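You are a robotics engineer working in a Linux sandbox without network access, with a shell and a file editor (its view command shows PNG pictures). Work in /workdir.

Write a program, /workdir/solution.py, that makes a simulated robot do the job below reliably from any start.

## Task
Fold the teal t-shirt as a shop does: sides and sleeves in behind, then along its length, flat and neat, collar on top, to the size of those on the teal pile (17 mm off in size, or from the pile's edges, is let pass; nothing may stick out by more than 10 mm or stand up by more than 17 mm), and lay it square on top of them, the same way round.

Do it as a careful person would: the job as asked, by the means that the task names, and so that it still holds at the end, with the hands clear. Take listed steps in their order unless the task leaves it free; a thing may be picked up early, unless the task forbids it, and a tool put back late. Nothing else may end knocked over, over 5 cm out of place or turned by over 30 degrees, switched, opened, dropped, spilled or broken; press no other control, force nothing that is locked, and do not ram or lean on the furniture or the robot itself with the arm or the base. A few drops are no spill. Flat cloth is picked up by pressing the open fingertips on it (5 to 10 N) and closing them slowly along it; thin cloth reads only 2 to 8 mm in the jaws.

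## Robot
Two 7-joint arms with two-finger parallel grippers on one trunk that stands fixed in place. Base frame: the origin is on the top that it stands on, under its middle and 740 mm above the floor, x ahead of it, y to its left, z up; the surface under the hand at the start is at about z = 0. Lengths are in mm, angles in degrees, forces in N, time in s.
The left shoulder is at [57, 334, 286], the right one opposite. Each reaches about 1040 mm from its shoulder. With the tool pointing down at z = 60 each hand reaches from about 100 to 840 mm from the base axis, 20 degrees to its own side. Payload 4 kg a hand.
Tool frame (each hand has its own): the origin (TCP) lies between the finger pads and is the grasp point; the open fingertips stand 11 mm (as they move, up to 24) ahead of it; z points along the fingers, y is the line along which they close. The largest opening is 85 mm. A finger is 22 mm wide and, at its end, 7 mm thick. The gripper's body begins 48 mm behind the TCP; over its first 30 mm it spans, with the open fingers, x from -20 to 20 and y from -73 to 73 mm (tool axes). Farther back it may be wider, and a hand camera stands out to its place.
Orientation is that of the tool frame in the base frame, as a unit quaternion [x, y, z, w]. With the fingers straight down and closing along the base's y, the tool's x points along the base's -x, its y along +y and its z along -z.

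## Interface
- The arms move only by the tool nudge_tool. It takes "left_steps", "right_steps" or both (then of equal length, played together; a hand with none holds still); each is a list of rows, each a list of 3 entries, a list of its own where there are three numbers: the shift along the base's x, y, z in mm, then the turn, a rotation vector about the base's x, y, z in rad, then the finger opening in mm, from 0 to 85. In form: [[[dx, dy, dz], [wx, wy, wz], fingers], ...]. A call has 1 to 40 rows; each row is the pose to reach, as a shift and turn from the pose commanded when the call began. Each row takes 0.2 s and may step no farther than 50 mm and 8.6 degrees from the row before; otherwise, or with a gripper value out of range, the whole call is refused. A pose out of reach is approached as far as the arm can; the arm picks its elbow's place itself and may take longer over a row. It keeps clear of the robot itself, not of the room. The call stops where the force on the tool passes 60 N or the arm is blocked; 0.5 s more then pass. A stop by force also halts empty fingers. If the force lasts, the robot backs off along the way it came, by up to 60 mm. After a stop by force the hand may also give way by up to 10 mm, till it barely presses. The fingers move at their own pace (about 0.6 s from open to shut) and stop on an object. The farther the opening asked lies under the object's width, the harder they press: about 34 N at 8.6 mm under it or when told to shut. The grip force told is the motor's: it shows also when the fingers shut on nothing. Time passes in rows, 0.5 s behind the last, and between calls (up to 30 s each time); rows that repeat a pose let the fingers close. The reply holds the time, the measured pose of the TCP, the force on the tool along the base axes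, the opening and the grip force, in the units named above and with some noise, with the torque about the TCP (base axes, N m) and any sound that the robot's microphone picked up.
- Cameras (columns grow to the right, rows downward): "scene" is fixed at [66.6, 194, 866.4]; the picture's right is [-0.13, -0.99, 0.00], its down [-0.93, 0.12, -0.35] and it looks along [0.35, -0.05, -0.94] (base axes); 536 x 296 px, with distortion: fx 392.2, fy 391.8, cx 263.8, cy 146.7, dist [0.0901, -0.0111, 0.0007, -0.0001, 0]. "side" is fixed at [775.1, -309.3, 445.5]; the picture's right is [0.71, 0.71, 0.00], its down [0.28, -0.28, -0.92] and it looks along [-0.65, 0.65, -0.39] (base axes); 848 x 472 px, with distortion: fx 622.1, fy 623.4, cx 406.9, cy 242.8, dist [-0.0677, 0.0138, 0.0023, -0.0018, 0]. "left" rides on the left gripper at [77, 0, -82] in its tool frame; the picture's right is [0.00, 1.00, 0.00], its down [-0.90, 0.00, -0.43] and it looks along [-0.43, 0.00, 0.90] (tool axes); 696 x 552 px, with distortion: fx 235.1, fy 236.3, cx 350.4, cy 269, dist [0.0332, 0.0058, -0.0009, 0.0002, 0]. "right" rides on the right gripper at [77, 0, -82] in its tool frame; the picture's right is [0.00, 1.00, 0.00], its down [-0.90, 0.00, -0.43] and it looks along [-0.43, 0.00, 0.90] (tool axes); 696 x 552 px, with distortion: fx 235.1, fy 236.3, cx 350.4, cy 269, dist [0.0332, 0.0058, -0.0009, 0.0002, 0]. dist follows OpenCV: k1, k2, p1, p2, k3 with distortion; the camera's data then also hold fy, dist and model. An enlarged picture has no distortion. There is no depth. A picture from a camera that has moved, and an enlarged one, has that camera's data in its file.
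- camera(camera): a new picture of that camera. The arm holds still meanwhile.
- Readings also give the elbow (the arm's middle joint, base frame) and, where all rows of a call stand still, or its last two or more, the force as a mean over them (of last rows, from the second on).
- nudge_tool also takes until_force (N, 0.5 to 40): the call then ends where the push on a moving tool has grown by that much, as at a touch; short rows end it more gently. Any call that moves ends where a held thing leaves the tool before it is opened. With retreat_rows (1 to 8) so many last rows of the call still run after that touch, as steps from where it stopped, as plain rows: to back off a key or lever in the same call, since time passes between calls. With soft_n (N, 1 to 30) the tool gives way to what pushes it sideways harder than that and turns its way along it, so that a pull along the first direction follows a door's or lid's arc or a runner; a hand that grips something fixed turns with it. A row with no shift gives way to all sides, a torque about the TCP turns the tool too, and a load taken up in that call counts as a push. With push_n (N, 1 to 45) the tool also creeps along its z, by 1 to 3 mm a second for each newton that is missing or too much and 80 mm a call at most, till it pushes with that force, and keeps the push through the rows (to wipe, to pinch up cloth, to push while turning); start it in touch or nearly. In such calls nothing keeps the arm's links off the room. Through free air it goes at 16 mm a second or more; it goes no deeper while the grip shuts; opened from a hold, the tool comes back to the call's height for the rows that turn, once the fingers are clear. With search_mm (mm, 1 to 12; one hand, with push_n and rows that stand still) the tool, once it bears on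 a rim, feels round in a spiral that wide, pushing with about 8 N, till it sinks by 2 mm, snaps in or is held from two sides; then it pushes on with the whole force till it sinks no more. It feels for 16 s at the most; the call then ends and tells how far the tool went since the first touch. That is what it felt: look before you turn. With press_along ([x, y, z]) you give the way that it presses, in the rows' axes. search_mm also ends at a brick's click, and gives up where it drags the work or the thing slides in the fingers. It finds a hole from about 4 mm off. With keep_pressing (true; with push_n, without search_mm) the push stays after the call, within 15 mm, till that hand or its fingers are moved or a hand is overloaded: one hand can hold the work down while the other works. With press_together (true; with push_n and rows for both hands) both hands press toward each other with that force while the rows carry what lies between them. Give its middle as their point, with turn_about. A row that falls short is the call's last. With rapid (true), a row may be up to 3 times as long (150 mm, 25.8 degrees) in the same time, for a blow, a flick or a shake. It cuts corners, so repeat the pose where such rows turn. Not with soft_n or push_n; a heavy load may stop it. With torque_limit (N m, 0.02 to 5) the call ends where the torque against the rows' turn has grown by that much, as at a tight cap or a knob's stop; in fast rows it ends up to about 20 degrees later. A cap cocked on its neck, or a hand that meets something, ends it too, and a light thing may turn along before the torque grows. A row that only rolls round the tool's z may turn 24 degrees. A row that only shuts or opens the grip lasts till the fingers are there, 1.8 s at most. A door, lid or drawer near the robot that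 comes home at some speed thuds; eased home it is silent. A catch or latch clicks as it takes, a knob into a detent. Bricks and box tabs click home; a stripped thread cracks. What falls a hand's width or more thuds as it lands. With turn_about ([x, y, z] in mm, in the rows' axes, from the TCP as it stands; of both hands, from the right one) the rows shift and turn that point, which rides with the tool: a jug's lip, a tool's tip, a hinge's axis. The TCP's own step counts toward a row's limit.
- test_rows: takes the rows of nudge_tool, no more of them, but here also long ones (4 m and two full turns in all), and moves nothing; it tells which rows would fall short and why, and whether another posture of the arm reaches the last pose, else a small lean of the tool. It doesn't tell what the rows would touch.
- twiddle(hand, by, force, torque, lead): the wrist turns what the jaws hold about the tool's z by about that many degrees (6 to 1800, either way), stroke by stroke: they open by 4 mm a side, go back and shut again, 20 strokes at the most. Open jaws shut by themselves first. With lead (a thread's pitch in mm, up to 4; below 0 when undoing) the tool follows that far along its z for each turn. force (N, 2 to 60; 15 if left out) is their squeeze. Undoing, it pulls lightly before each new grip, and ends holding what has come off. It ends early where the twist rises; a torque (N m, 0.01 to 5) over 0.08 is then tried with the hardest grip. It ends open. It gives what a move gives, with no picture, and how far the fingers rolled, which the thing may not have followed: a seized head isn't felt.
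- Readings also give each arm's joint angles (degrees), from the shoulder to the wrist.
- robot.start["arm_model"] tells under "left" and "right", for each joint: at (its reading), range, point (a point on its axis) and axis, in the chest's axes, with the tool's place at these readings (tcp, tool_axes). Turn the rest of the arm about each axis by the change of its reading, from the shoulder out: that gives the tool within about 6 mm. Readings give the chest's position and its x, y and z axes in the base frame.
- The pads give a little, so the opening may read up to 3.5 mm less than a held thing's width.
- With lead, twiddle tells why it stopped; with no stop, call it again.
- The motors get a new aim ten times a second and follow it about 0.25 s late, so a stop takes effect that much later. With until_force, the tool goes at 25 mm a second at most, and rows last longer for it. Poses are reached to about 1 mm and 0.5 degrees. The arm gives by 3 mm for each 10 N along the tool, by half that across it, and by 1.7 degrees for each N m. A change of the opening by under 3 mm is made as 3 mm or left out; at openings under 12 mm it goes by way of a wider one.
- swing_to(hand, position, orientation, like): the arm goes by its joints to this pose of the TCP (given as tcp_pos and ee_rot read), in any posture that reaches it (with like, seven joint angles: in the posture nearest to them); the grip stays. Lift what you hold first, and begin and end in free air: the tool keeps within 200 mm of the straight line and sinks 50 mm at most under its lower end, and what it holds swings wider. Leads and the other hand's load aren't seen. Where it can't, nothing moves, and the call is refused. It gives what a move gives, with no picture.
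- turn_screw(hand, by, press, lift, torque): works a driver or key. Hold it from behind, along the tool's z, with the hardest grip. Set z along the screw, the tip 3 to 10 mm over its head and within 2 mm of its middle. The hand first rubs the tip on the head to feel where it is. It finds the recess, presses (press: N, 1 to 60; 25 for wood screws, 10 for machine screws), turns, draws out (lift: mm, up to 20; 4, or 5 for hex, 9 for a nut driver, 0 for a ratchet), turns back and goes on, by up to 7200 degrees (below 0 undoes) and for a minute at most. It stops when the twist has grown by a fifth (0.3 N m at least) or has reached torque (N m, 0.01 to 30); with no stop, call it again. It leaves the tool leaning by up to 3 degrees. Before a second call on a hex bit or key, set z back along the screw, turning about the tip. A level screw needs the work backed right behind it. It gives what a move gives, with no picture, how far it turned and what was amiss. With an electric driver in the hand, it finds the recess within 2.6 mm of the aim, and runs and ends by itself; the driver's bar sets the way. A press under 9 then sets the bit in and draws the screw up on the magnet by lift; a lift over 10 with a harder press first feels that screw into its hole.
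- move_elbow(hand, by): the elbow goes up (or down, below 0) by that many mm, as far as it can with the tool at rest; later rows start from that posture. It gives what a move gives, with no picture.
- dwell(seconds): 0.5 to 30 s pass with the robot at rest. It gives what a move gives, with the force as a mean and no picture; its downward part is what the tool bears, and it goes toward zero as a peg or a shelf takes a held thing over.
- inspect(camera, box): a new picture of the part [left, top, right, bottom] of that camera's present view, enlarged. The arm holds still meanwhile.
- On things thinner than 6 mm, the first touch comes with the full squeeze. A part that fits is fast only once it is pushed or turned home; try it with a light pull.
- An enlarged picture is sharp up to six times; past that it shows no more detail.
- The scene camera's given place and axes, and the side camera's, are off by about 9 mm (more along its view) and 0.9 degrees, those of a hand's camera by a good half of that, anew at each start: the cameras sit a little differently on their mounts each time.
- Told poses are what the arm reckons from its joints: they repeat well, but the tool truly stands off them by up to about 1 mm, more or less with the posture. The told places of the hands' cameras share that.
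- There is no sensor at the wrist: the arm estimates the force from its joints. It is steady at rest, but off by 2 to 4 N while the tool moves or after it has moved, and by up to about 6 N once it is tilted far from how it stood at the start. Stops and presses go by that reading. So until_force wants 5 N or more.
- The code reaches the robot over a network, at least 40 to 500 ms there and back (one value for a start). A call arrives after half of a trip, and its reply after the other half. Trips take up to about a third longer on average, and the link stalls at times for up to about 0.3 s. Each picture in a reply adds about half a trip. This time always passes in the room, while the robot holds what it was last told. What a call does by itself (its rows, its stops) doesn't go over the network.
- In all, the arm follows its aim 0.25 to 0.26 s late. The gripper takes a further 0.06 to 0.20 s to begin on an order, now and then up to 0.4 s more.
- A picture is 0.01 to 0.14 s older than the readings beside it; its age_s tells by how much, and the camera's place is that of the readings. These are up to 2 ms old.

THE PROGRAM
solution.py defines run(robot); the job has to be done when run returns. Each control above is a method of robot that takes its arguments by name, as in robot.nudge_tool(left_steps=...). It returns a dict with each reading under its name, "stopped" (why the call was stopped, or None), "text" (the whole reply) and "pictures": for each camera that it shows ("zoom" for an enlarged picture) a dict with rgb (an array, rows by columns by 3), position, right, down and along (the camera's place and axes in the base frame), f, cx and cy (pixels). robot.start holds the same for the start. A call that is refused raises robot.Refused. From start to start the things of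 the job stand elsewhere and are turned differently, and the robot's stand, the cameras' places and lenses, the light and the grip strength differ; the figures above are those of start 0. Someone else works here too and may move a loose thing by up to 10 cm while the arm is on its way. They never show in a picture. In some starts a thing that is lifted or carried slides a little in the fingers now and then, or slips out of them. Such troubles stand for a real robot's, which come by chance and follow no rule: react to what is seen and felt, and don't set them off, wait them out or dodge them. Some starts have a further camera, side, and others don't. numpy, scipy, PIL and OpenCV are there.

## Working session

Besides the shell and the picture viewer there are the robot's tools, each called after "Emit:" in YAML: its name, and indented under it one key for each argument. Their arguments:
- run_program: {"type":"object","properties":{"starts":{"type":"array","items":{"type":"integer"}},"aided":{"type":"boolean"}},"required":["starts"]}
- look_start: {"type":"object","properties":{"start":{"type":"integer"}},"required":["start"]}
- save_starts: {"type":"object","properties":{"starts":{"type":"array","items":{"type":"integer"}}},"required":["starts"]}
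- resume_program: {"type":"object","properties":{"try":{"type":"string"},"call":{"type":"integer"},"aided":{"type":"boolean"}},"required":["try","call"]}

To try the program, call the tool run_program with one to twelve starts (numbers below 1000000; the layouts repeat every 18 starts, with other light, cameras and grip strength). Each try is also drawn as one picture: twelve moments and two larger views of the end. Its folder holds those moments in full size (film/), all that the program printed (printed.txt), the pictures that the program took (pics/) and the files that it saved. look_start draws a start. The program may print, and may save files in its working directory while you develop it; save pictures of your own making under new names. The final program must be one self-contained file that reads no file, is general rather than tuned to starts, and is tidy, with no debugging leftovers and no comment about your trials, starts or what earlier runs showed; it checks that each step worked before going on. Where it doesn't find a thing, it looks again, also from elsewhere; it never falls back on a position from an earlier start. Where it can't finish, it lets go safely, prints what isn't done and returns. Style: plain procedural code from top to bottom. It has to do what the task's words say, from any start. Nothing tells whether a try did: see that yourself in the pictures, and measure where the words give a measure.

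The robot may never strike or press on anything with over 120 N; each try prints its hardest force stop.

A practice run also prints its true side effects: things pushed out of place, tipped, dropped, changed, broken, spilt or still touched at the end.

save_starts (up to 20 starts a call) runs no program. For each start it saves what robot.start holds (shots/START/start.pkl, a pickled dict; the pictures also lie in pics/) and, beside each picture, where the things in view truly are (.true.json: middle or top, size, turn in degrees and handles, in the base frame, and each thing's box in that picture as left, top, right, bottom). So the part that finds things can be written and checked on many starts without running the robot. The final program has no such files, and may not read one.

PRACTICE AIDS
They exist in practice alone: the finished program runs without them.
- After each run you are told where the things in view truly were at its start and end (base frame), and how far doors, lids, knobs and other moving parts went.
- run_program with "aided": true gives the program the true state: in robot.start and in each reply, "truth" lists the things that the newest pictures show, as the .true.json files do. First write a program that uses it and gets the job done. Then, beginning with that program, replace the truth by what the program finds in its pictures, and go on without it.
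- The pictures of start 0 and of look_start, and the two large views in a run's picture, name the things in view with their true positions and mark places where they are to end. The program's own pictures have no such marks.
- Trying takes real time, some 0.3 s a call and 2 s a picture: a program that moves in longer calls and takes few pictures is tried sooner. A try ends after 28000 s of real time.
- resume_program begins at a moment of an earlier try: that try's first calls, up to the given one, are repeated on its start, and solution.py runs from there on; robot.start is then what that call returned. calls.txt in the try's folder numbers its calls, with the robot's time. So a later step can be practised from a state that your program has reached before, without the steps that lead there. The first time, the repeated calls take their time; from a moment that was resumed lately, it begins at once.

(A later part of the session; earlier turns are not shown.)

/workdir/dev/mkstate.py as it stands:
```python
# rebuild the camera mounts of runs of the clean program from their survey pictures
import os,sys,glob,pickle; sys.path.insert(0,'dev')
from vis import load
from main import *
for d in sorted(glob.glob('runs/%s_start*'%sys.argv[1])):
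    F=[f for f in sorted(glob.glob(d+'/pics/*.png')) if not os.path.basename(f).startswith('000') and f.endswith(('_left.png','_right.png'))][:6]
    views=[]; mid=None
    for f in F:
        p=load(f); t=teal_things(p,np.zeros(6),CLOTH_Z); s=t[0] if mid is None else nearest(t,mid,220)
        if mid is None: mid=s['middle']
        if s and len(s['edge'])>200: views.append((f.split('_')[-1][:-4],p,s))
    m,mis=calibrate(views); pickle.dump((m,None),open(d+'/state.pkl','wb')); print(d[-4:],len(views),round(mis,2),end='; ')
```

View /tmp/f027.png

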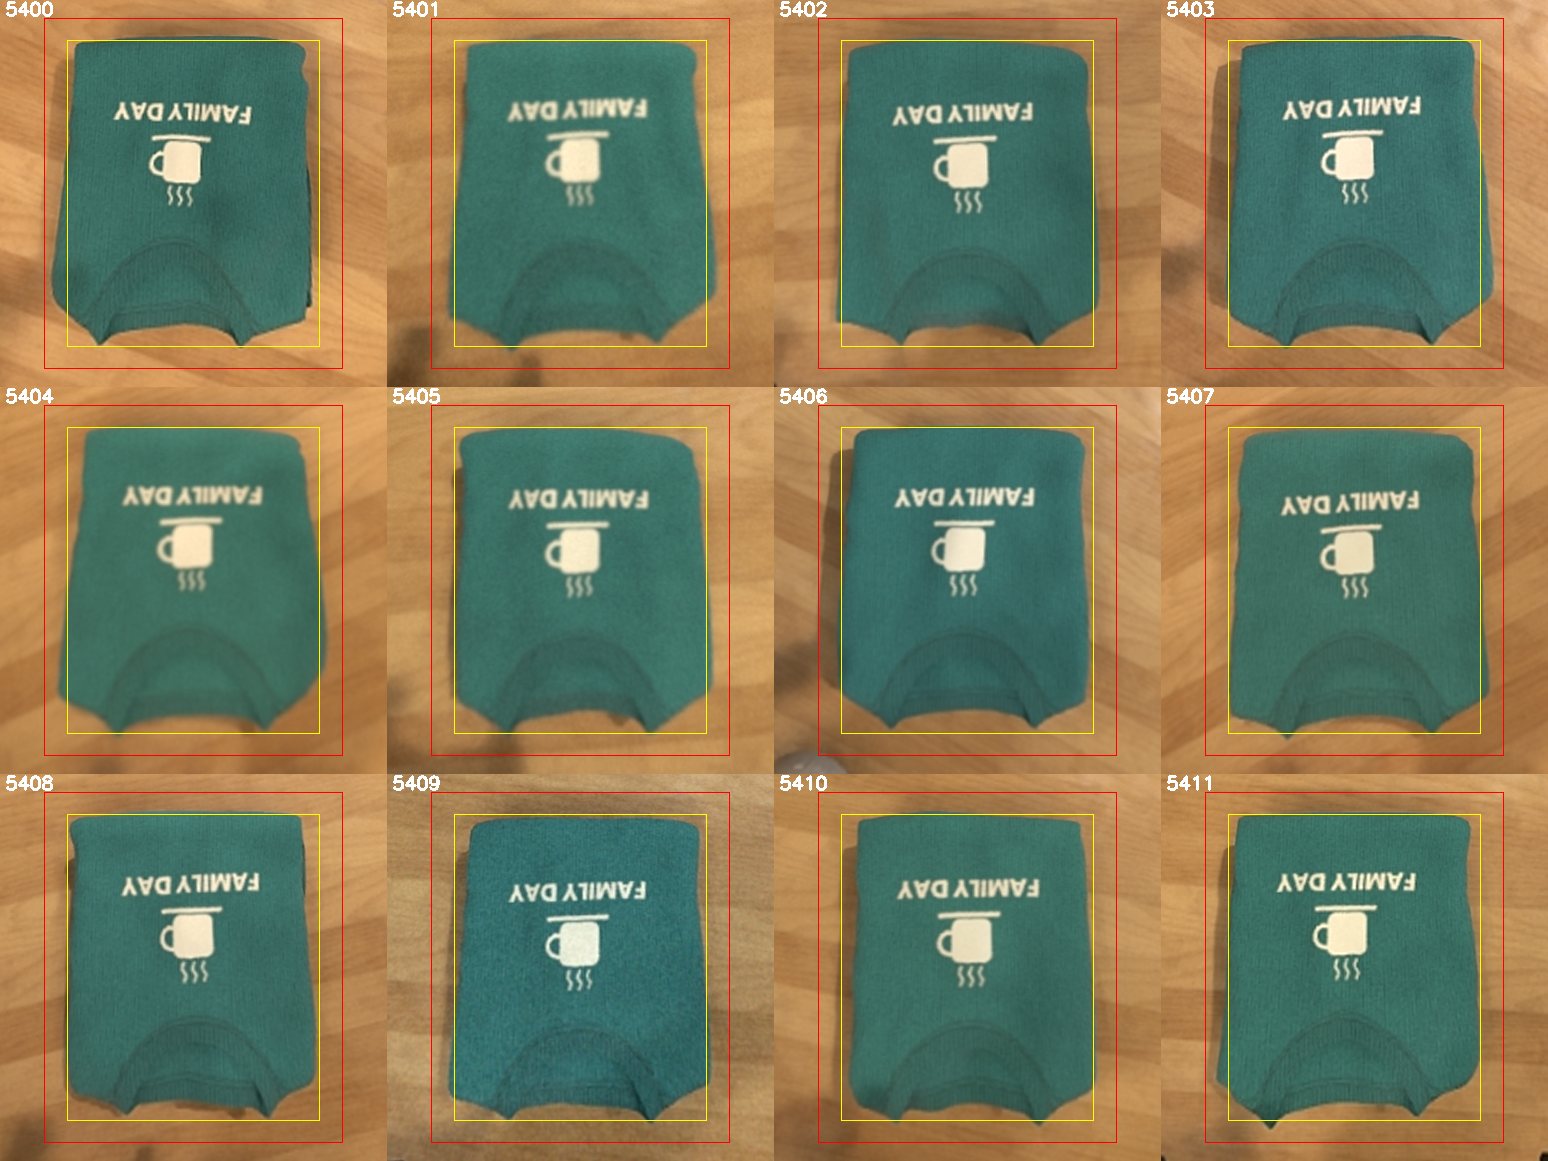

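Emit:
run_program:
  starts: [5412,5413,5414,5415,5416,5417,5418,5419,5420,5421,5422,5423]

```text
start 5412: the program ran to its end; ended at 289 s after 105 calls; force stops 0; side effects: none; picture: runs/028_start5412/film.png
truly, at the start (base frame, mm): teal t-shirt middle [355.0, 99.0, 2.0], its own corners (two of the hem, then the upper outer ends) [[605.0, -38.0, 2.0], [565.0, 292.0, 2.0], [212.0, 336.0, 2.0], [272.0, -165.0, 3.0]], the middle of its top edge [154.0, 75.0, 2.0], 100% lying open; folded teal t-shirt middle [339.0, -390.0, 31.0], turned 92.0 degrees; folded teal t-shirt middle [328.0, -383.0, 10.0], turned 89.0 degrees
truly, at the end (base frame, mm): teal t-shirt middle [351.0, -391.0, 54.0], its own corners (two of the hem, then the upper outer ends) [[249.0, -403.0, 52.0], [257.0, -388.0, 57.0], [304.0, -449.0, 59.0], [299.0, -381.0, 48.0]], the middle of its top edge [242.0, -397.0, 53.0], 27% lying open; folded teal t-shirt middle [339.0, -390.0, 31.0], turned 92.0 degrees; folded teal t-shirt middle [328.0, -383.0, 10.0], turned 89.0 degrees
The shirt is folded and lies square on the pile.

start 5413: the program ran to its end; ended at 323 s after 105 calls; force stops 0; side effects: none; picture: runs/028_start5413/film.png
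truly, at the start (base frame, mm): teal t-shirt middle [361.0, 96.0, 2.0], its own corners (two of the hem, then the upper outer ends) [[607.0, -47.0, 2.0], [576.0, 284.0, 2.0], [223.0, 336.0, 3.0], [271.0, -166.0, 3.0]], the middle of its top edge [159.0, 77.0, 2.0], 100% lying open
truly, at the end (base frame, mm): teal t-shirt middle [338.0, -418.0, 52.0], its own corners (two of the hem, then the upper outer ends) [[238.0, -433.0, 47.0], [235.0, -406.0, 54.0], [286.0, -469.0, 57.0], [289.0, -388.0, 52.0]], the middle of its top edge [231.0, -418.0, 56.0], 27% lying open; folded teal t-shirt middle [328.0, -420.0, 31.0], turned 91.0 degrees; folded teal t-shirt middle [317.0, -412.0, 10.0], turned 89.0 degrees
The shirt is folded and lies square on the pile.

start 5414: the program ran to its end; ended at 307 s after 111 calls; force stops 0; side effects: none; picture: runs/028_start5414/film.png
truly, at the start (base frame, mm): teal t-shirt middle [344.0, 73.0, 2.0], its own corners (two of the hem, then the upper outer ends) [[584.0, -81.0, 2.0], [566.0, 251.0, 2.0], [216.0, 318.0, 3.0], [243.0, -186.0, 3.0]], the middle of its top edge [141.0, 62.0, 2.0], 100% lying open; folded teal t-shirt middle [378.0, -401.0, 31.0], turned 122.0 degrees; folded teal t-shirt middle [366.0, -397.0, 10.0], turned 119.0 degrees
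truly, at the end (base frame, mm): teal t-shirt middle [382.0, -391.0, 52.0], its own corners (two of the hem, then the upper outer ends) [[312.0, -498.0, 48.0], [298.0, -436.0, 53.0], [351.0, -451.0, 55.0], [350.0, -397.0, 59.0]], the middle of its top edge [280.0, -430.0, 50.0], 29% lying open; folded teal t-shirt middle [378.0, -401.0, 31.0], turned 122.0 degrees; folded teal t-shirt middle [366.0, -397.0, 10.0], turned 119.0 degrees
Not done as asked: the shirt lies on the pile, but its left edge is +17 mm off the pile's; its width is +23 mm off the pile's

start 5415: the program ran to its end; ended at 275 s after 105 calls; force stops 0; side effects: none; picture: runs/028_start5415/film.png
truly, at the start (base frame, mm): teal t-shirt middle [386.0, 96.0, 2.0], its own corners (two of the hem, then the upper outer ends) [[623.0, -64.0, 2.0], [612.0, 269.0, 2.0], [264.0, 344.0, 3.0], [279.0, -160.0, 3.0]], the middle of its top edge [183.0, 89.0, 2.0], 100% lying open; folded teal t-shirt middle [390.0, -340.0, 31.0], turned 104.0 degrees; folded teal t-shirt middle [377.0, -341.0, 10.0], turned 101.0 degrees
truly, at the end (base frame, mm): teal t-shirt middle [400.0, -342.0, 53.0], its own corners (two of the hem, then the upper outer ends) [[308.0, -385.0, 48.0], [304.0, -348.0, 57.0], [375.0, -415.0, 56.0], [350.0, -359.0, 48.0]], the middle of its top edge [295.0, -375.0, 45.0], 27% lying open; folded teal t-shirt middle [390.0, -340.0, 31.0], turned 104.0 degrees; folded teal t-shirt middle [377.0, -341.0, 10.0], turned 101.0 degrees
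The shirt is folded and lies square on the pile.

start 5416: the program ran to its end; ended at 308 s after 105 calls; force stops 0; side effects: none; picture: runs/028_start5416/film.png
truly, at the start (base frame, mm): teal t-shirt middle [381.0, 65.0, 2.0], its own corners (two of the hem, then the upper outer ends) [[619.0, -93.0, 2.0], [606.0, 240.0, 2.0], [256.0, 312.0, 3.0], [276.0, -192.0, 3.0]], the middle of its top edge [178.0, 57.0, 2.0], 100% lying open; folded teal t-shirt middle [337.0, -411.0, 31.0], turned 95.0 degrees; folded teal t-shirt middle [323.0, -407.0, 10.0], turned 92.0 degrees
truly, at the end (base frame, mm): teal t-shirt middle [344.0, -411.0, 53.0], its own corners (two of the hem, then the upper outer ends) [[245.0, -418.0, 52.0], [236.0, -402.0, 54.0], [303.0, -472.0, 57.0], [288.0, -405.0, 51.0]], the middle of its top edge [236.0, -418.0, 56.0], 26% lying open; folded teal t-shirt middle [337.0, -411.0, 31.0], turned 95.0 degrees; folded teal t-shirt middle [323.0, -407.0, 10.0], turned 92.0 degrees
The shirt is folded and lies square on the pile.

start 5417: the program ran to its end; ended at 313 s after 111 calls; force stops 0; side effects: none; picture: runs/028_start5417/film.png
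truly, at the start (base frame, mm): teal t-shirt middle [322.0, 71.0, 2.0], its own corners (two of the hem, then the upper outer ends) [[509.0, -144.0, 2.0], [586.0, 180.0, 2.0], [269.0, 343.0, 3.0], [152.0, -147.0, 3.0]], the middle of its top edge [125.0, 118.0, 2.0], 100% lying open; folded teal t-shirt middle [326.0, -382.0, 31.0], turned 65.0 degrees; folded teal t-shirt middle [322.0, -376.0, 10.0], turned 63.0 degrees
truly, at the end (base frame, mm): teal t-shirt middle [333.0, -388.0, 52.0], its own corners (two of the hem, then the upper outer ends) [[238.0, -359.0, 49.0], [246.0, -325.0, 52.0], [266.0, -416.0, 57.0], [296.0, -345.0, 51.0]], the middle of its top edge [237.0, -337.0, 54.0], 28% lying open; folded teal t-shirt middle [326.0, -382.0, 31.0], turned 65.0 degrees; folded teal t-shirt middle [322.0, -376.0, 10.0], turned 63.0 degrees
The shirt is folded and lies square on the pile.

start 5418: the program ran to its end; ended at 286 s after 105 calls; force stops 0; side effects: none; picture: runs/028_start5418/film.png
truly, at the start (base frame, mm): teal t-shirt middle [371.0, 119.0, 2.0], its own corners (two of the hem, then the upper outer ends) [[597.0, -54.0, 2.0], [608.0, 278.0, 2.0], [264.0, 375.0, 3.0], [248.0, -129.0, 3.0]], the middle of its top edge [168.0, 126.0, 2.0], 100% lying open; folded teal t-shirt middle [419.0, -300.0, 31.0], turned 110.0 degrees; folded teal t-shirt middle [406.0, -298.0, 10.0], turned 107.0 degrees
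truly, at the end (base frame, mm): teal t-shirt middle [427.0, -293.0, 54.0], its own corners (two of the hem, then the upper outer ends) [[338.0, -333.0, 50.0], [333.0, -320.0, 56.0], [389.0, -354.0, 56.0], [381.0, -321.0, 49.0]], the middle of its top edge [321.0, -317.0, 57.0], 27% lying open; folded teal t-shirt middle [419.0, -300.0, 31.0], turned 110.0 degrees; folded teal t-shirt middle [406.0, -298.0, 10.0], turned 107.0 degrees
The shirt is folded and lies square on the pile.

start 5419: the program ran to its end; ended at 296 s after 111 calls; force stops 0; side effects: none; picture: runs/028_start5419/film.png
truly, at the start (base frame, mm): teal t-shirt middle [301.0, 131.0, 2.0], its own corners (two of the hem, then the upper outer ends) [[541.0, -24.0, 2.0], [524.0, 308.0, 2.0], [174.0, 377.0, 3.0], [199.0, -127.0, 3.0]], the middle of its top edge [98.0, 120.0, 2.0], 100% lying open; folded teal t-shirt middle [351.0, -311.0, 31.0], turned 80.0 degrees; folded teal t-shirt middle [343.0, -297.0, 10.0], turned 77.0 degrees
truly, at the end (base frame, mm): teal t-shirt middle [362.0, -313.0, 54.0], its own corners (two of the hem, then the upper outer ends) [[262.0, -300.0, 48.0], [261.0, -282.0, 52.0], [303.0, -356.0, 58.0], [317.0, -279.0, 52.0]], the middle of its top edge [256.0, -287.0, 57.0], 27% lying open; folded teal t-shirt middle [351.0, -311.0, 31.0], turned 80.0 degrees; folded teal t-shirt middle [343.0, -297.0, 10.0], turned 77.0 degrees
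The shirt is folded and lies square on the pile.

start 5420: the program ran to its end; ended at 317 s after 111 calls; force stops 0; side effects: none; picture: runs/028_start5420/film.png
truly, at the start (base frame, mm): teal t-shirt middle [339.0, 79.0, 2.0], its own corners (two of the hem, then the upper outer ends) [[542.0, -121.0, 2.0], [593.0, 208.0, 2.0], [265.0, 346.0, 3.0], [187.0, -153.0, 3.0]], the middle of its top edge [139.0, 110.0, 2.0], 100% lying open; folded teal t-shirt middle [335.0, -401.0, 31.0], turned 86.0 degrees; folded teal t-shirt middle [326.0, -388.0, 10.0], turned 83.0 degrees
truly, at the end (base frame, mm): teal t-shirt middle [349.0, -403.0, 53.0], its own corners (two of the hem, then the upper outer ends) [[248.0, -410.0, 46.0], [241.0, -370.0, 53.0], [297.0, -451.0, 59.0], [306.0, -383.0, 50.0]], the middle of its top edge [245.0, -399.0, 59.0], 27% lying open; folded teal t-shirt middle [335.0, -401.0, 31.0], turned 86.0 degrees; folded teal t-shirt middle [326.0, -388.0, 10.0], turned 83.0 degrees
The shirt is folded and lies square on the pile.

start 5421: the program ran to its end; ended at 318 s after 105 calls; force stops 0; side effects: none; picture: runs/028_start5421/film.png
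truly, at the start (base frame, mm): teal t-shirt middle [387.0, 34.0, 2.0], its own corners (two of the hem, then the upper outer ends) [[614.0, -139.0, 2.0], [623.0, 194.0, 2.0], [279.0, 289.0, 3.0], [266.0, -215.0, 3.0]], the middle of its top edge [184.0, 39.0, 2.0], 100% lying open; folded teal t-shirt middle [342.0, -345.0, 31.0], turned 117.0 degrees; folded teal t-shirt middle [330.0, -340.0, 10.0], turned 115.0 degrees
truly, at the end (base frame, mm): teal t-shirt middle [348.0, -337.0, 53.0], its own corners (two of the hem, then the upper outer ends) [[259.0, -375.0, 54.0], [250.0, -367.0, 52.0], [327.0, -407.0, 57.0], [300.0, -357.0, 48.0]], the middle of its top edge [249.0, -380.0, 53.0], 27% lying open; folded teal t-shirt middle [342.0, -345.0, 31.0], turned 117.0 degrees; folded teal t-shirt middle [330.0, -340.0, 10.0], turned 115.0 degrees
The shirt is folded and lies square on the pile.

start 5422: the program ran to its end; ended at 298 s after 111 calls; force stops 0; side effects: none; picture: runs/028_start5422/film.png
truly, at the start (base frame, mm): teal t-shirt middle [322.0, 59.0, 2.0], its own corners (two of the hem, then the upper outer ends) [[537.0, -128.0, 2.0], [568.0, 203.0, 2.0], [232.0, 321.0, 3.0], [184.0, -181.0, 3.0]], the middle of its top edge [120.0, 79.0, 2.0], 100% lying open; folded teal t-shirt middle [312.0, -357.0, 31.0], turned 65.0 degrees; folded teal t-shirt middle [308.0, -351.0, 10.0], turned 62.0 degrees
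truly, at the end (base frame, mm): teal t-shirt middle [322.0, -362.0, 53.0], its own corners (two of the hem, then the upper outer ends) [[223.0, -325.0, 53.0], [234.0, -303.0, 56.0], [257.0, -393.0, 56.0], [281.0, -337.0, 47.0]], the middle of its top edge [229.0, -309.0, 59.0], 28% lying open; folded teal t-shirt middle [312.0, -357.0, 31.0], turned 65.0 degrees; folded teal t-shirt middle [308.0, -351.0, 10.0], turned 62.0 degrees
The shirt is folded and lies square on the pile.

start 5423: the program ran to its end; ended at 288 s after 111 calls; force stops 0; side effects: none; picture: runs/028_start5423/film.png
truly, at the start (base frame, mm): teal t-shirt middle [324.0, 143.0, 2.0], its own corners (two of the hem, then the upper outer ends) [[560.0, -17.0, 2.0], [550.0, 316.0, 2.0], [202.0, 391.0, 3.0], [219.0, -113.0, 2.0]], the middle of its top edge [121.0, 136.0, 2.0], 100% lying open; folded teal t-shirt middle [417.0, -292.0, 31.0], turned 85.0 degrees; folded teal t-shirt middle [408.0, -279.0, 10.0], turned 82.0 degrees
truly, at the end (base frame, mm): teal t-shirt middle [428.0, -296.0, 53.0], its own corners (two of the hem, then the upper outer ends) [[322.0, -294.0, 52.0], [340.0, -273.0, 56.0], [384.0, -355.0, 57.0], [396.0, -259.0, 50.0]], the middle of its top edge [320.0, -291.0, 55.0], 27% lying open; folded teal t-shirt middle [417.0, -292.0, 31.0], turned 85.0 degrees; folded teal t-shirt middle [408.0, -279.0, 10.0], turned 82.0 degrees
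The shirt is folded and lies square on the pile.
```

```bash
cd /workdir && python3 dev/mkstate.py 028; echo; python3 dev/extent.py 028; python3 dev/final_view.py /tmp/f028.png 028
```

```text
5412 6 0.0; 5413 6 0.0; 5414 6 0.0; 5415 6 0.0; 5416 6 0.0; 5417 6 0.01; 5418 6 0.0; 5419 6 0.0; 5420 6 0.0; 5421 6 0.0; 5422 6 0.0; 5423 6 0.0; 
  5412   119  -116  -103    92   -97   235   189   174   181   187    -0    -3
  5413   118  -121  -104   106   -95   239   201   174   189   200     6     6
  5414   113  -116  -104   109  -100   229   209   178   188   207     2     5
  5415   117  -121  -103    89  -104   238   193   182   185   189    -2    -9
  5416   113  -123  -109    94   -94   236   189   172   179   188    -0     0
  5417   117  -122  -104   100   -98   239   198   173   186   197     0     1
  5418   116  -118  -105   108   -86   234   194   175   183   194     3    11
  5419   117  -125  -105    98   -94   242   191   175   184   191     2     2
  5420   120  -115   -99    98  -102   235   200   178   194   195     0    -1
  5421   117  -119  -106   105   -93   236   198   174   185   198     1     6
  5422   116  -123  -107   103   -97   239   200   178   188   199     1     3
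  5423   116  -119  -104    92  -100   235   191   172   184   191     1    -4
        fold  tips  neck  left right     L     W    wF    wM    wS    cF    cS
   028   117  -120  -105    99   -97   236   196   176   185   195     1     1
    sd   1.9   2.9   2.2   6.5   4.5   3.0   5.7   3.0   3.7   5.5   2.0   5.1
```

View /tmp/f028.png

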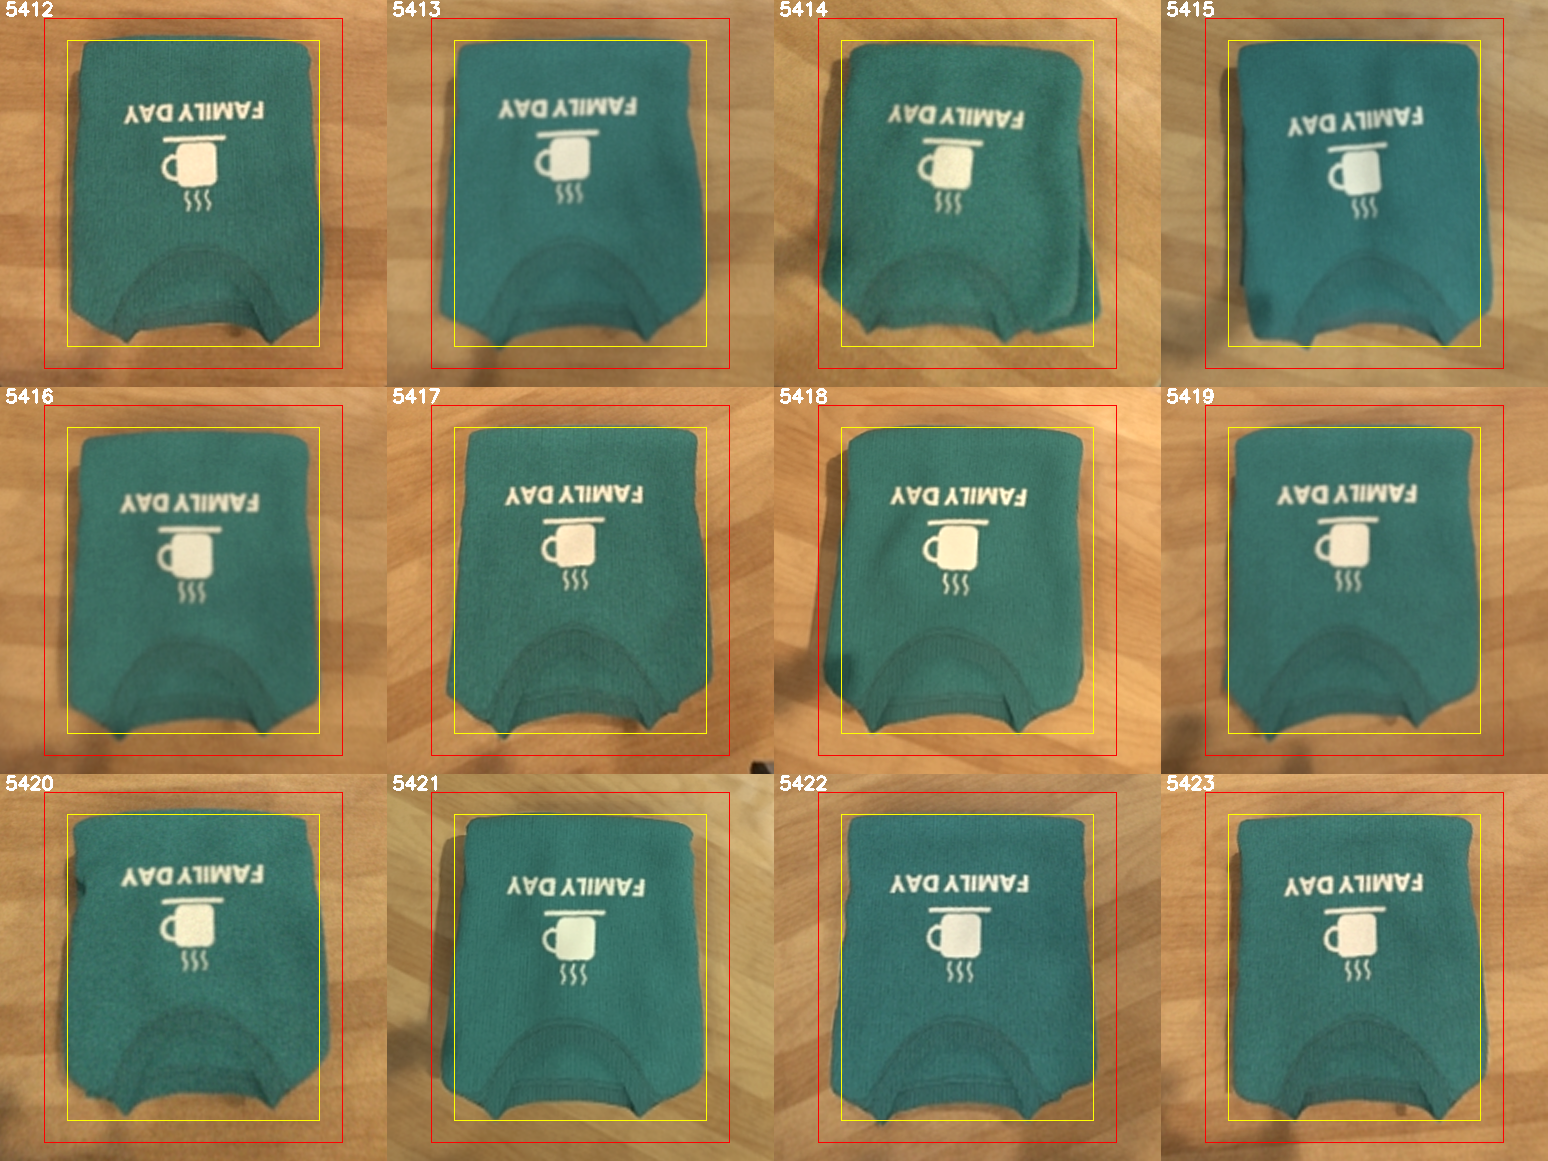

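View /workdir/runs/028_start5414/film.png

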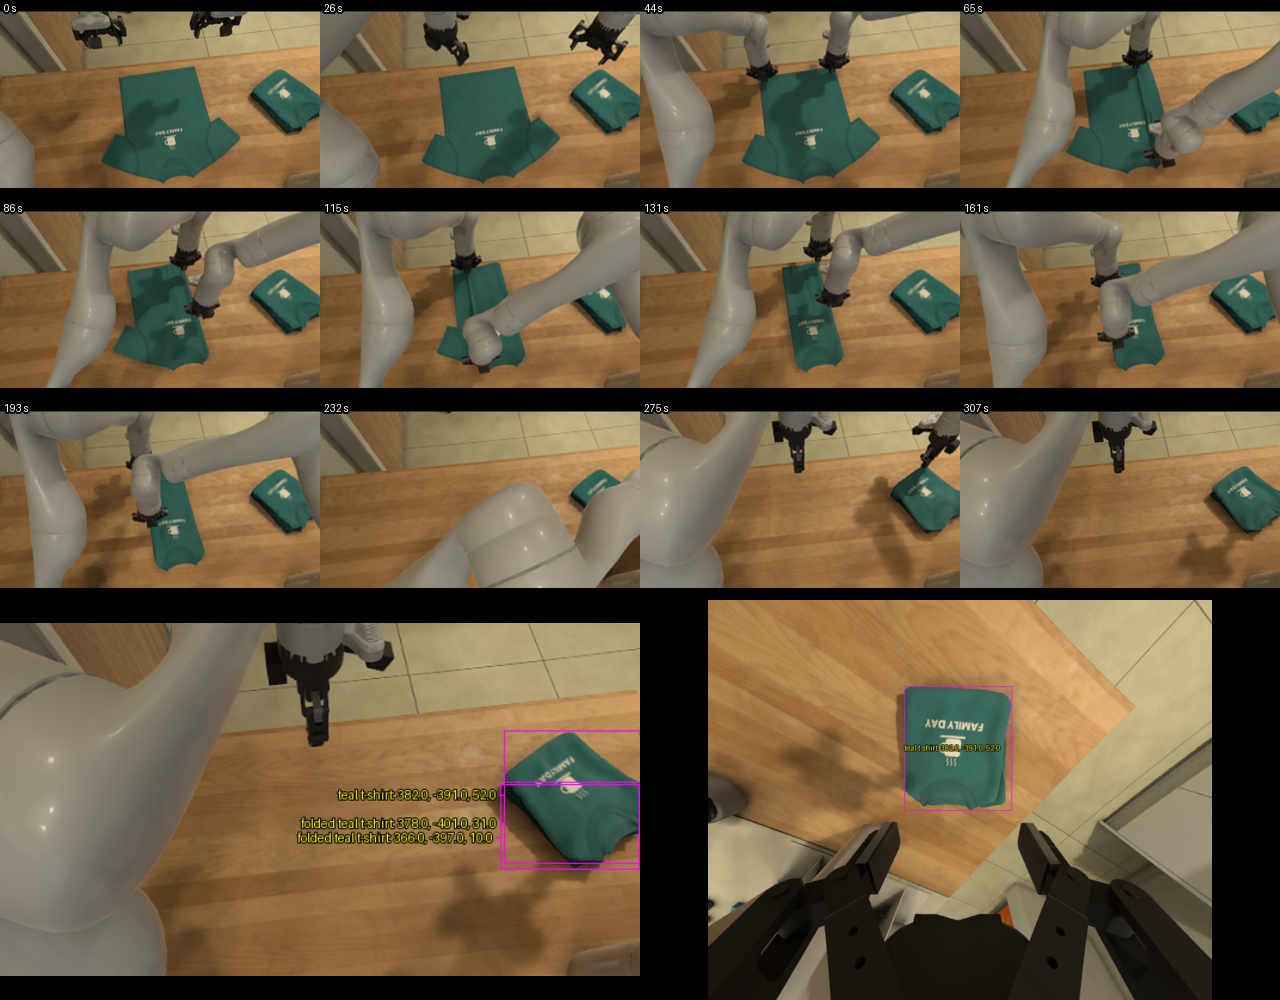

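```bash
cd /workdir && ls runs/028_start5414/pics | grep png | tr '\n' ' '; echo; cut -c1-170 runs/028_start5414/calls.txt | sed -n 24,112p; ls dev
```

```text
000_left.png 000_right.png 000_scene.png 000_side.png 006_left.png 008_left.png 009_right.png 012_left.png 013_right.png 015_right.png 018_right.png 020_right.png 023_left.png 031_left.png 033_left.png 034_right.png 047_left.png 056_left.png 059_left.png 060_right.png 071_left.png 101_right.png 103_right.png 105_left.png 109_left.png 110_right.png 117_left.png 142_right.png 
24 50.8 s camera
25 55.3 s nudge_tool
26 55.5 s camera
27 56.0 s camera
28 57.4 s nudge_tool
29 58.5 s nudge_tool
30 65.3 s nudge_tool
31 66.2 s nudge_tool
32 70.7 s nudge_tool
33 72.3 s nudge_tool
34 73.5 s nudge_tool
35 76.9 s nudge_tool
36 77.0 s camera
37 81.1 s nudge_tool
38 86.1 s nudge_tool
39 90.9 s nudge_tool
40 95.8 s nudge_tool
41 96.9 s nudge_tool
42 100.3 s nudge_tool
43 100.4 s camera
44 104.6 s nudge_tool
45 104.7 s camera
46 105.3 s camera
47 106.5 s nudge_tool
48 107.7 s nudge_tool
49 114.5 s nudge_tool
50 115.4 s nudge_tool
51 119.9 s nudge_tool
52 121.7 s nudge_tool
53 123.7 s nudge_tool
54 126.8 s nudge_tool
55 127.0 s camera
56 131.1 s nudge_tool
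57 136.2 s nudge_tool
58 141.0 s nudge_tool
59 146.0 s nudge_tool
60 147.8 s nudge_tool
61 150.1 s nudge_tool
62 155.7 s nudge_tool
63 160.6 s nudge_tool
64 166.2 s nudge_tool
65 167.4 s nudge_tool
66 169.8 s nudge_tool
67 174.7 s nudge_tool
68 179.6 s nudge_tool
69 184.6 s nudge_tool
70 185.8 s nudge_tool
71 188.3 s nudge_tool
72 193.1 s nudge_tool
73 198.0 s nudge_tool
74 202.8 s nudge_tool
75 204.0 s nudge_tool
76 207.0 s nudge_tool
77 207.2 s camera
78 210.2 s nudge_tool
79 210.4 s camera
80 213.4 s nudge_tool
81 213.6 s camera
82 219.0 s nudge_tool
83 219.2 s test_rows
84 219.3 s camera
85 219.9 s camera
86 221.6 s nudge_tool
87 222.7 s nudge_tool
88 225.5 s nudge_tool
89 228.1 s nudge_tool
90 231.6 s nudge_tool
91 231.7 s camera
92 234.4 s nudge_tool
93 236.8 s nudge_tool
94 239.0 s nudge_tool
95 241.0 s nudge_tool
96 244.9 s nudge_tool
97 246.8 s nudge_tool
98 252.3 s nudge_tool
99 258.5 s nudge_tool
100 263.9 s nudge_tool
101 270.0 s nudge_tool
102 275.4 s nudge_tool
103 280.3 s nudge_tool
104 285.5 s nudge_tool
105 290.8 s nudge_tool
106 296.2 s nudge_tool
107 301.1 s nudge_tool
108 304.6 s nudge_tool
109 305.6 s nudge_tool
110 306.9 s nudge_tool
111 307.0 s camera
brief.py
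e1.py
e2.py
e3.py
e4.py
e5.py
e6.py
e7.py
endview.py
extent.py
final_view.py
hang.py
hangsum.py
hmap.py
hmap2.py
lib0.py
lines.py
m.png
m1.png
m2.png
main.py
main010.py
main012.py
main013.py
main021.py
main025.py
main026.py
mkresume.py
mkstate.py
mont.py
orth.py
p1.py
pile3d.py
pile_cmp.py
probe_sum.py
seq_view.py
sheet.py
sheet_right.png
sheet_scene.png
sheet_side.png
skew.py
strip_view.py
t1.py
t2.py
t3.py
t4.py
t5.py
t6.py
t7.py
var.py
var010.py
vis.py
widths.py
wrap.py
x1.py
x2.py
x3.py
```

```bash
cd /workdir && cat dev/seq_view.py; cat dev/strip_view.py; python3 - <<'E'
import cv2,numpy as np
d='runs/028_start5414/pics/'
F=['031_left','047_left','056_left','071_left','105_left','109_left','110_right','117_left']
ims=[cv2.resize(cv2.imread(d+f+'.png'),(464,368)) for f in F]
for im,f in zip(ims,F): cv2.putText(im,f,(5,20),0,.7,(255,255,255),2)
cv2.imwrite('/tmp/s.png',np.vstack([np.hstack(ims[:4]),np.hstack(ims[4:])]))
E
```

```text
# usage: seq_view.py out resumed_dir:orig_dir ... ; all right pictures of the resumed tries
import os,sys,glob,json,pickle; sys.path.insert(0,'dev')
from vis import *
from main import camera_pose
rows=[]; res=.9; g=np.arange(145,-145,-res); U,V=np.meshgrid(g,g,indexing='ij')
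for a in sys.argv[2:]:
    d,o,*idx=a.split(':'); s=d.split('start')[1]; ims=[]
    T=[t for f in glob.glob('shots/%d/pics/*.true.json'%(int(s)%18)) for t in json.load(open(f))['things']]
    pile=max([t for t in T if t['name'].startswith('folded')],key=lambda t:t['centre'][2])
    b=np.radians(pile['yaw']-90); u=np.array([np.cos(b),np.sin(b),0]); v=np.array([-np.sin(b),np.cos(b),0]); c=np.array(pile['centre'])*[1,1,0]
    fs=sorted(glob.glob('runs/'+d+'/pics/*_right.png'))
    for i in idx[0].split(','):
        p=load(fs[int(i)]); pl,ax=camera_pose(p,pickle.load(open('runs/'+o+'/state.pkl','rb'))[0]['right']); p['position']=pl; p['right'],p['down'],p['along']=ax.T
        uv=project(p,c+U[...,None]*u+V[...,None]*v+[0,0,53]).astype(np.float32); im=cv2.remap(p['rgb'],uv[...,0],uv[...,1],cv2.INTER_CUBIC)[:,:,::-1]
        im=np.clip(im*(110/np.median(im[120:190,90:120,1])),0,255).astype(np.uint8).copy()
        px=lambda a,b:(int((145-b)/res),int((145-a)/res))
        cv2.rectangle(im,px(114.5,94.5),px(-114.5,-94.5),(0,255,255),1); cv2.putText(im,s+' '+i,(5,15),0,.6,(255,255,255),2); ims.append(im)
    rows.append(ims)
n=max(map(len,rows))
cv2.imwrite(sys.argv[1],np.vstack([np.hstack(r+[np.zeros_like(r[0])]*(n-len(r))) for r in rows]))
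import sys,glob,pickle; sys.path.insert(0,'dev')
from vis import load
from main import *
ims=[]
for d in sorted(glob.glob('runs/%s_start*'%sys.argv[1])):
    s=d.split('start')[1]
    mounts,pile=pickle.load(open(d+'/state.pkl','rb'))
    p=load(sorted(glob.glob(d+'/pics/*left.png'))[-3])
    th=max(teal_things(p,mounts['left'],FOLD_Z),key=lambda t:t['area']); st=measure(th,th['middle']-th['print'],.85)
    B,A=np.meshgrid(np.arange(-15,460,1.),np.arange(125,-125,-1.),indexing='ij')
    P=st['end']-B[...,None]*st['ahead']+A[...,None]*st['side']
    im=cv2.remap(np.clip(top_view(p,mounts['left'],FOLD_Z)*1.4,0,255).astype(np.uint8)[:,:,::-1],(P[...,1]-AREA[2]).astype(np.float32),(P[...,0]-AREA[0]).astype(np.float32),cv2.INTER_LINEAR).copy()
    line=st['length']-pile['length']-LENGTH_ALLOWANCE
    for b,a in zip(st['back'],st['across']):
        if b<line: im[int(2*line-b+15),int(125-a)]=(0,255,255)
    cv2.putText(im,s,(5,15),0,.6,(255,255,255),2); ims.append(im)
    print(s,*[np.round(edges_at(st,b,b+20)).astype(int) for b in (5,50,120,190,260,330,380)])
while len(ims)%6: ims.append(np.zeros_like(ims[0]))
cv2.imwrite('/tmp/a.png',np.vstack([np.hstack(ims[i:i+6]) for i in range(0,len(ims),6)]))
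```

View /tmp/s.png

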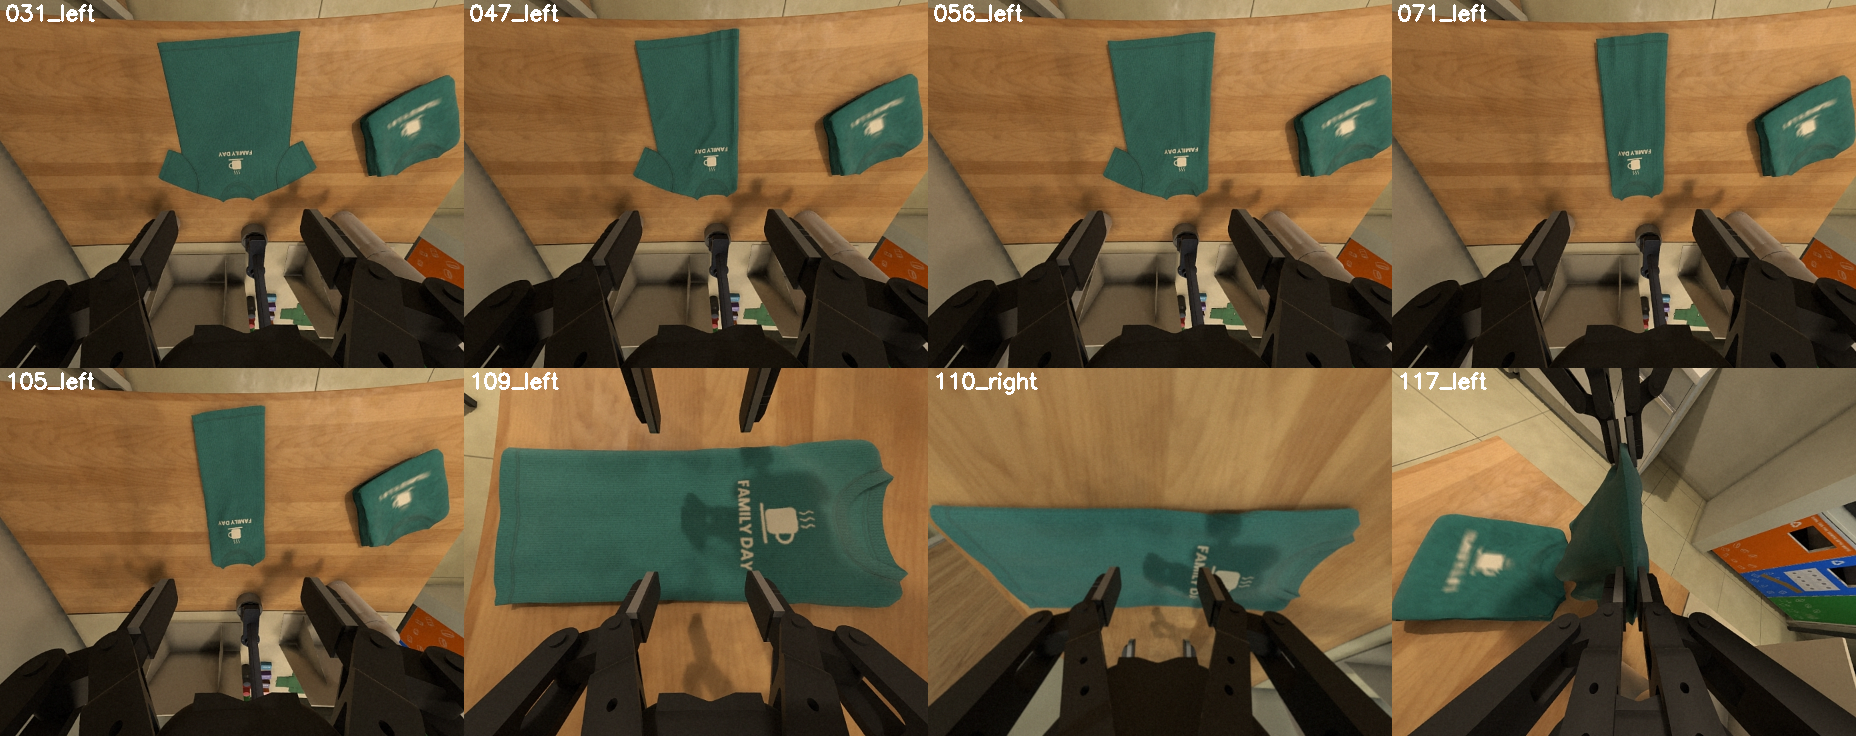

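```bash
cd /workdir && for r in 019 020 021 022 023 024 025 026 027 028; do python3 dev/extent.py $r 2>/dev/null | awk -v r=$r '$1>100 && ($1%18==14 || $1%18==9){print r, $1%18, $0}'; done; cat dev/hang.py | head -40; ls runs | awk -F_ '{print $1}' | uniq -c | tr '\n' ' '
```

```text
019 9   1809   119  -118  -101    94  -101   238   196   173   182   195    -3    -3
019 14   1814   121  -114   -99    99   -93   235   191   172   183   190    -2     3
020 14   2174   118  -112  -103    92  -103   230   195   180   188   193     0    -5
020 14   2192   121  -117  -102   106  -100   239   206   180   195   204    -2     4
021 9   2529   117  -120  -102   103   -98   237   201   178   186   201    -0     3
021 14   2534   116  -119  -103   103  -106   235   209   178   190   209    -1    -2
022 9   2889   120  -118  -101   108  -102   238   210   188   200   208     4     3
023 9   2907   114  -118  -112    89   -94   232   183   167   176   181     3    -3
024 9   2925   116  -126  -107    88  -102   242   189   169   180   189     1    -7
024 14   2930   116  -122  -105    90   -96   238   186   163   174   186    -1    -3
025 14   3254   116  -121  -103   102   -90   237   192   174   180   192     2     6
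026 9   3267   117  -118  -105    90   -98   235   188   175   181   183     2    -7
026 14   3272   114  -120  -107    93  -100   234   194   170   180   193    -1    -3
027 9   5409   114  -121  -109   100   -98   234   198   175   184   197    -2     1
028 14   5414   113  -116  -104   109  -100   229   209   178   188   207     2     5
_mv = move
def move(robot, state, poses, *a, **k):
    ok = _mv(robot, state, poses, *a, **k)
    l, r = (tip_pose(state, h)[0] for h in HANDS)
    if robot.truth and 3 < thinnest_grip(state) < 12 and np.linalg.norm(l - r) < 170:
        robot.camera(camera='scene'); T = robot.truth['shirt']; v = (l - r) * [1, 1, 0]; v /= np.linalg.norm(v); u = np.cross(v, UP); o = (l + r) / 2
        q = np.array(T['own_corners'] + [T['neck']]) - o
        _log('## HANG z%.0f dz%.1f d%.1f' % (o[2], l[2] - r[2], np.linalg.norm(l - r)), np.round(np.c_[q @ u, q @ v, q[:, 2]]).astype(int).tolist())
    return ok
      1 002       4 003       6 004      12 005       8 006      12 007      12 008      12 009      12 010       1 011      12 012      12 013      12 014       1 015       1 016       1 017       1 018      12 019      12 020      12 021      12 022      12 023      12 024      12 025      12 026      12 027      12 028 
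```

```bash
cd /workdir && python3 - <<'E'
import cv2,numpy as np,glob
ims=[]
for d in sorted(glob.glob('runs/028_start*')):
    f=sorted(glob.glob(d+'/pics/*_left.png'))[-1]
    im=cv2.imread(f)[60:420,170:530].copy(); im=np.clip(im*1.5,0,255).astype(np.uint8)
    cv2.putText(im,d[-4:],(5,20),0,.7,(255,255,255),2); ims.append(im)
cv2.imwrite('/tmp/s.png',np.vstack([np.hstack(ims[i:i+4]) for i in (0,4,8)]))
E
```

```text
(no output)
```

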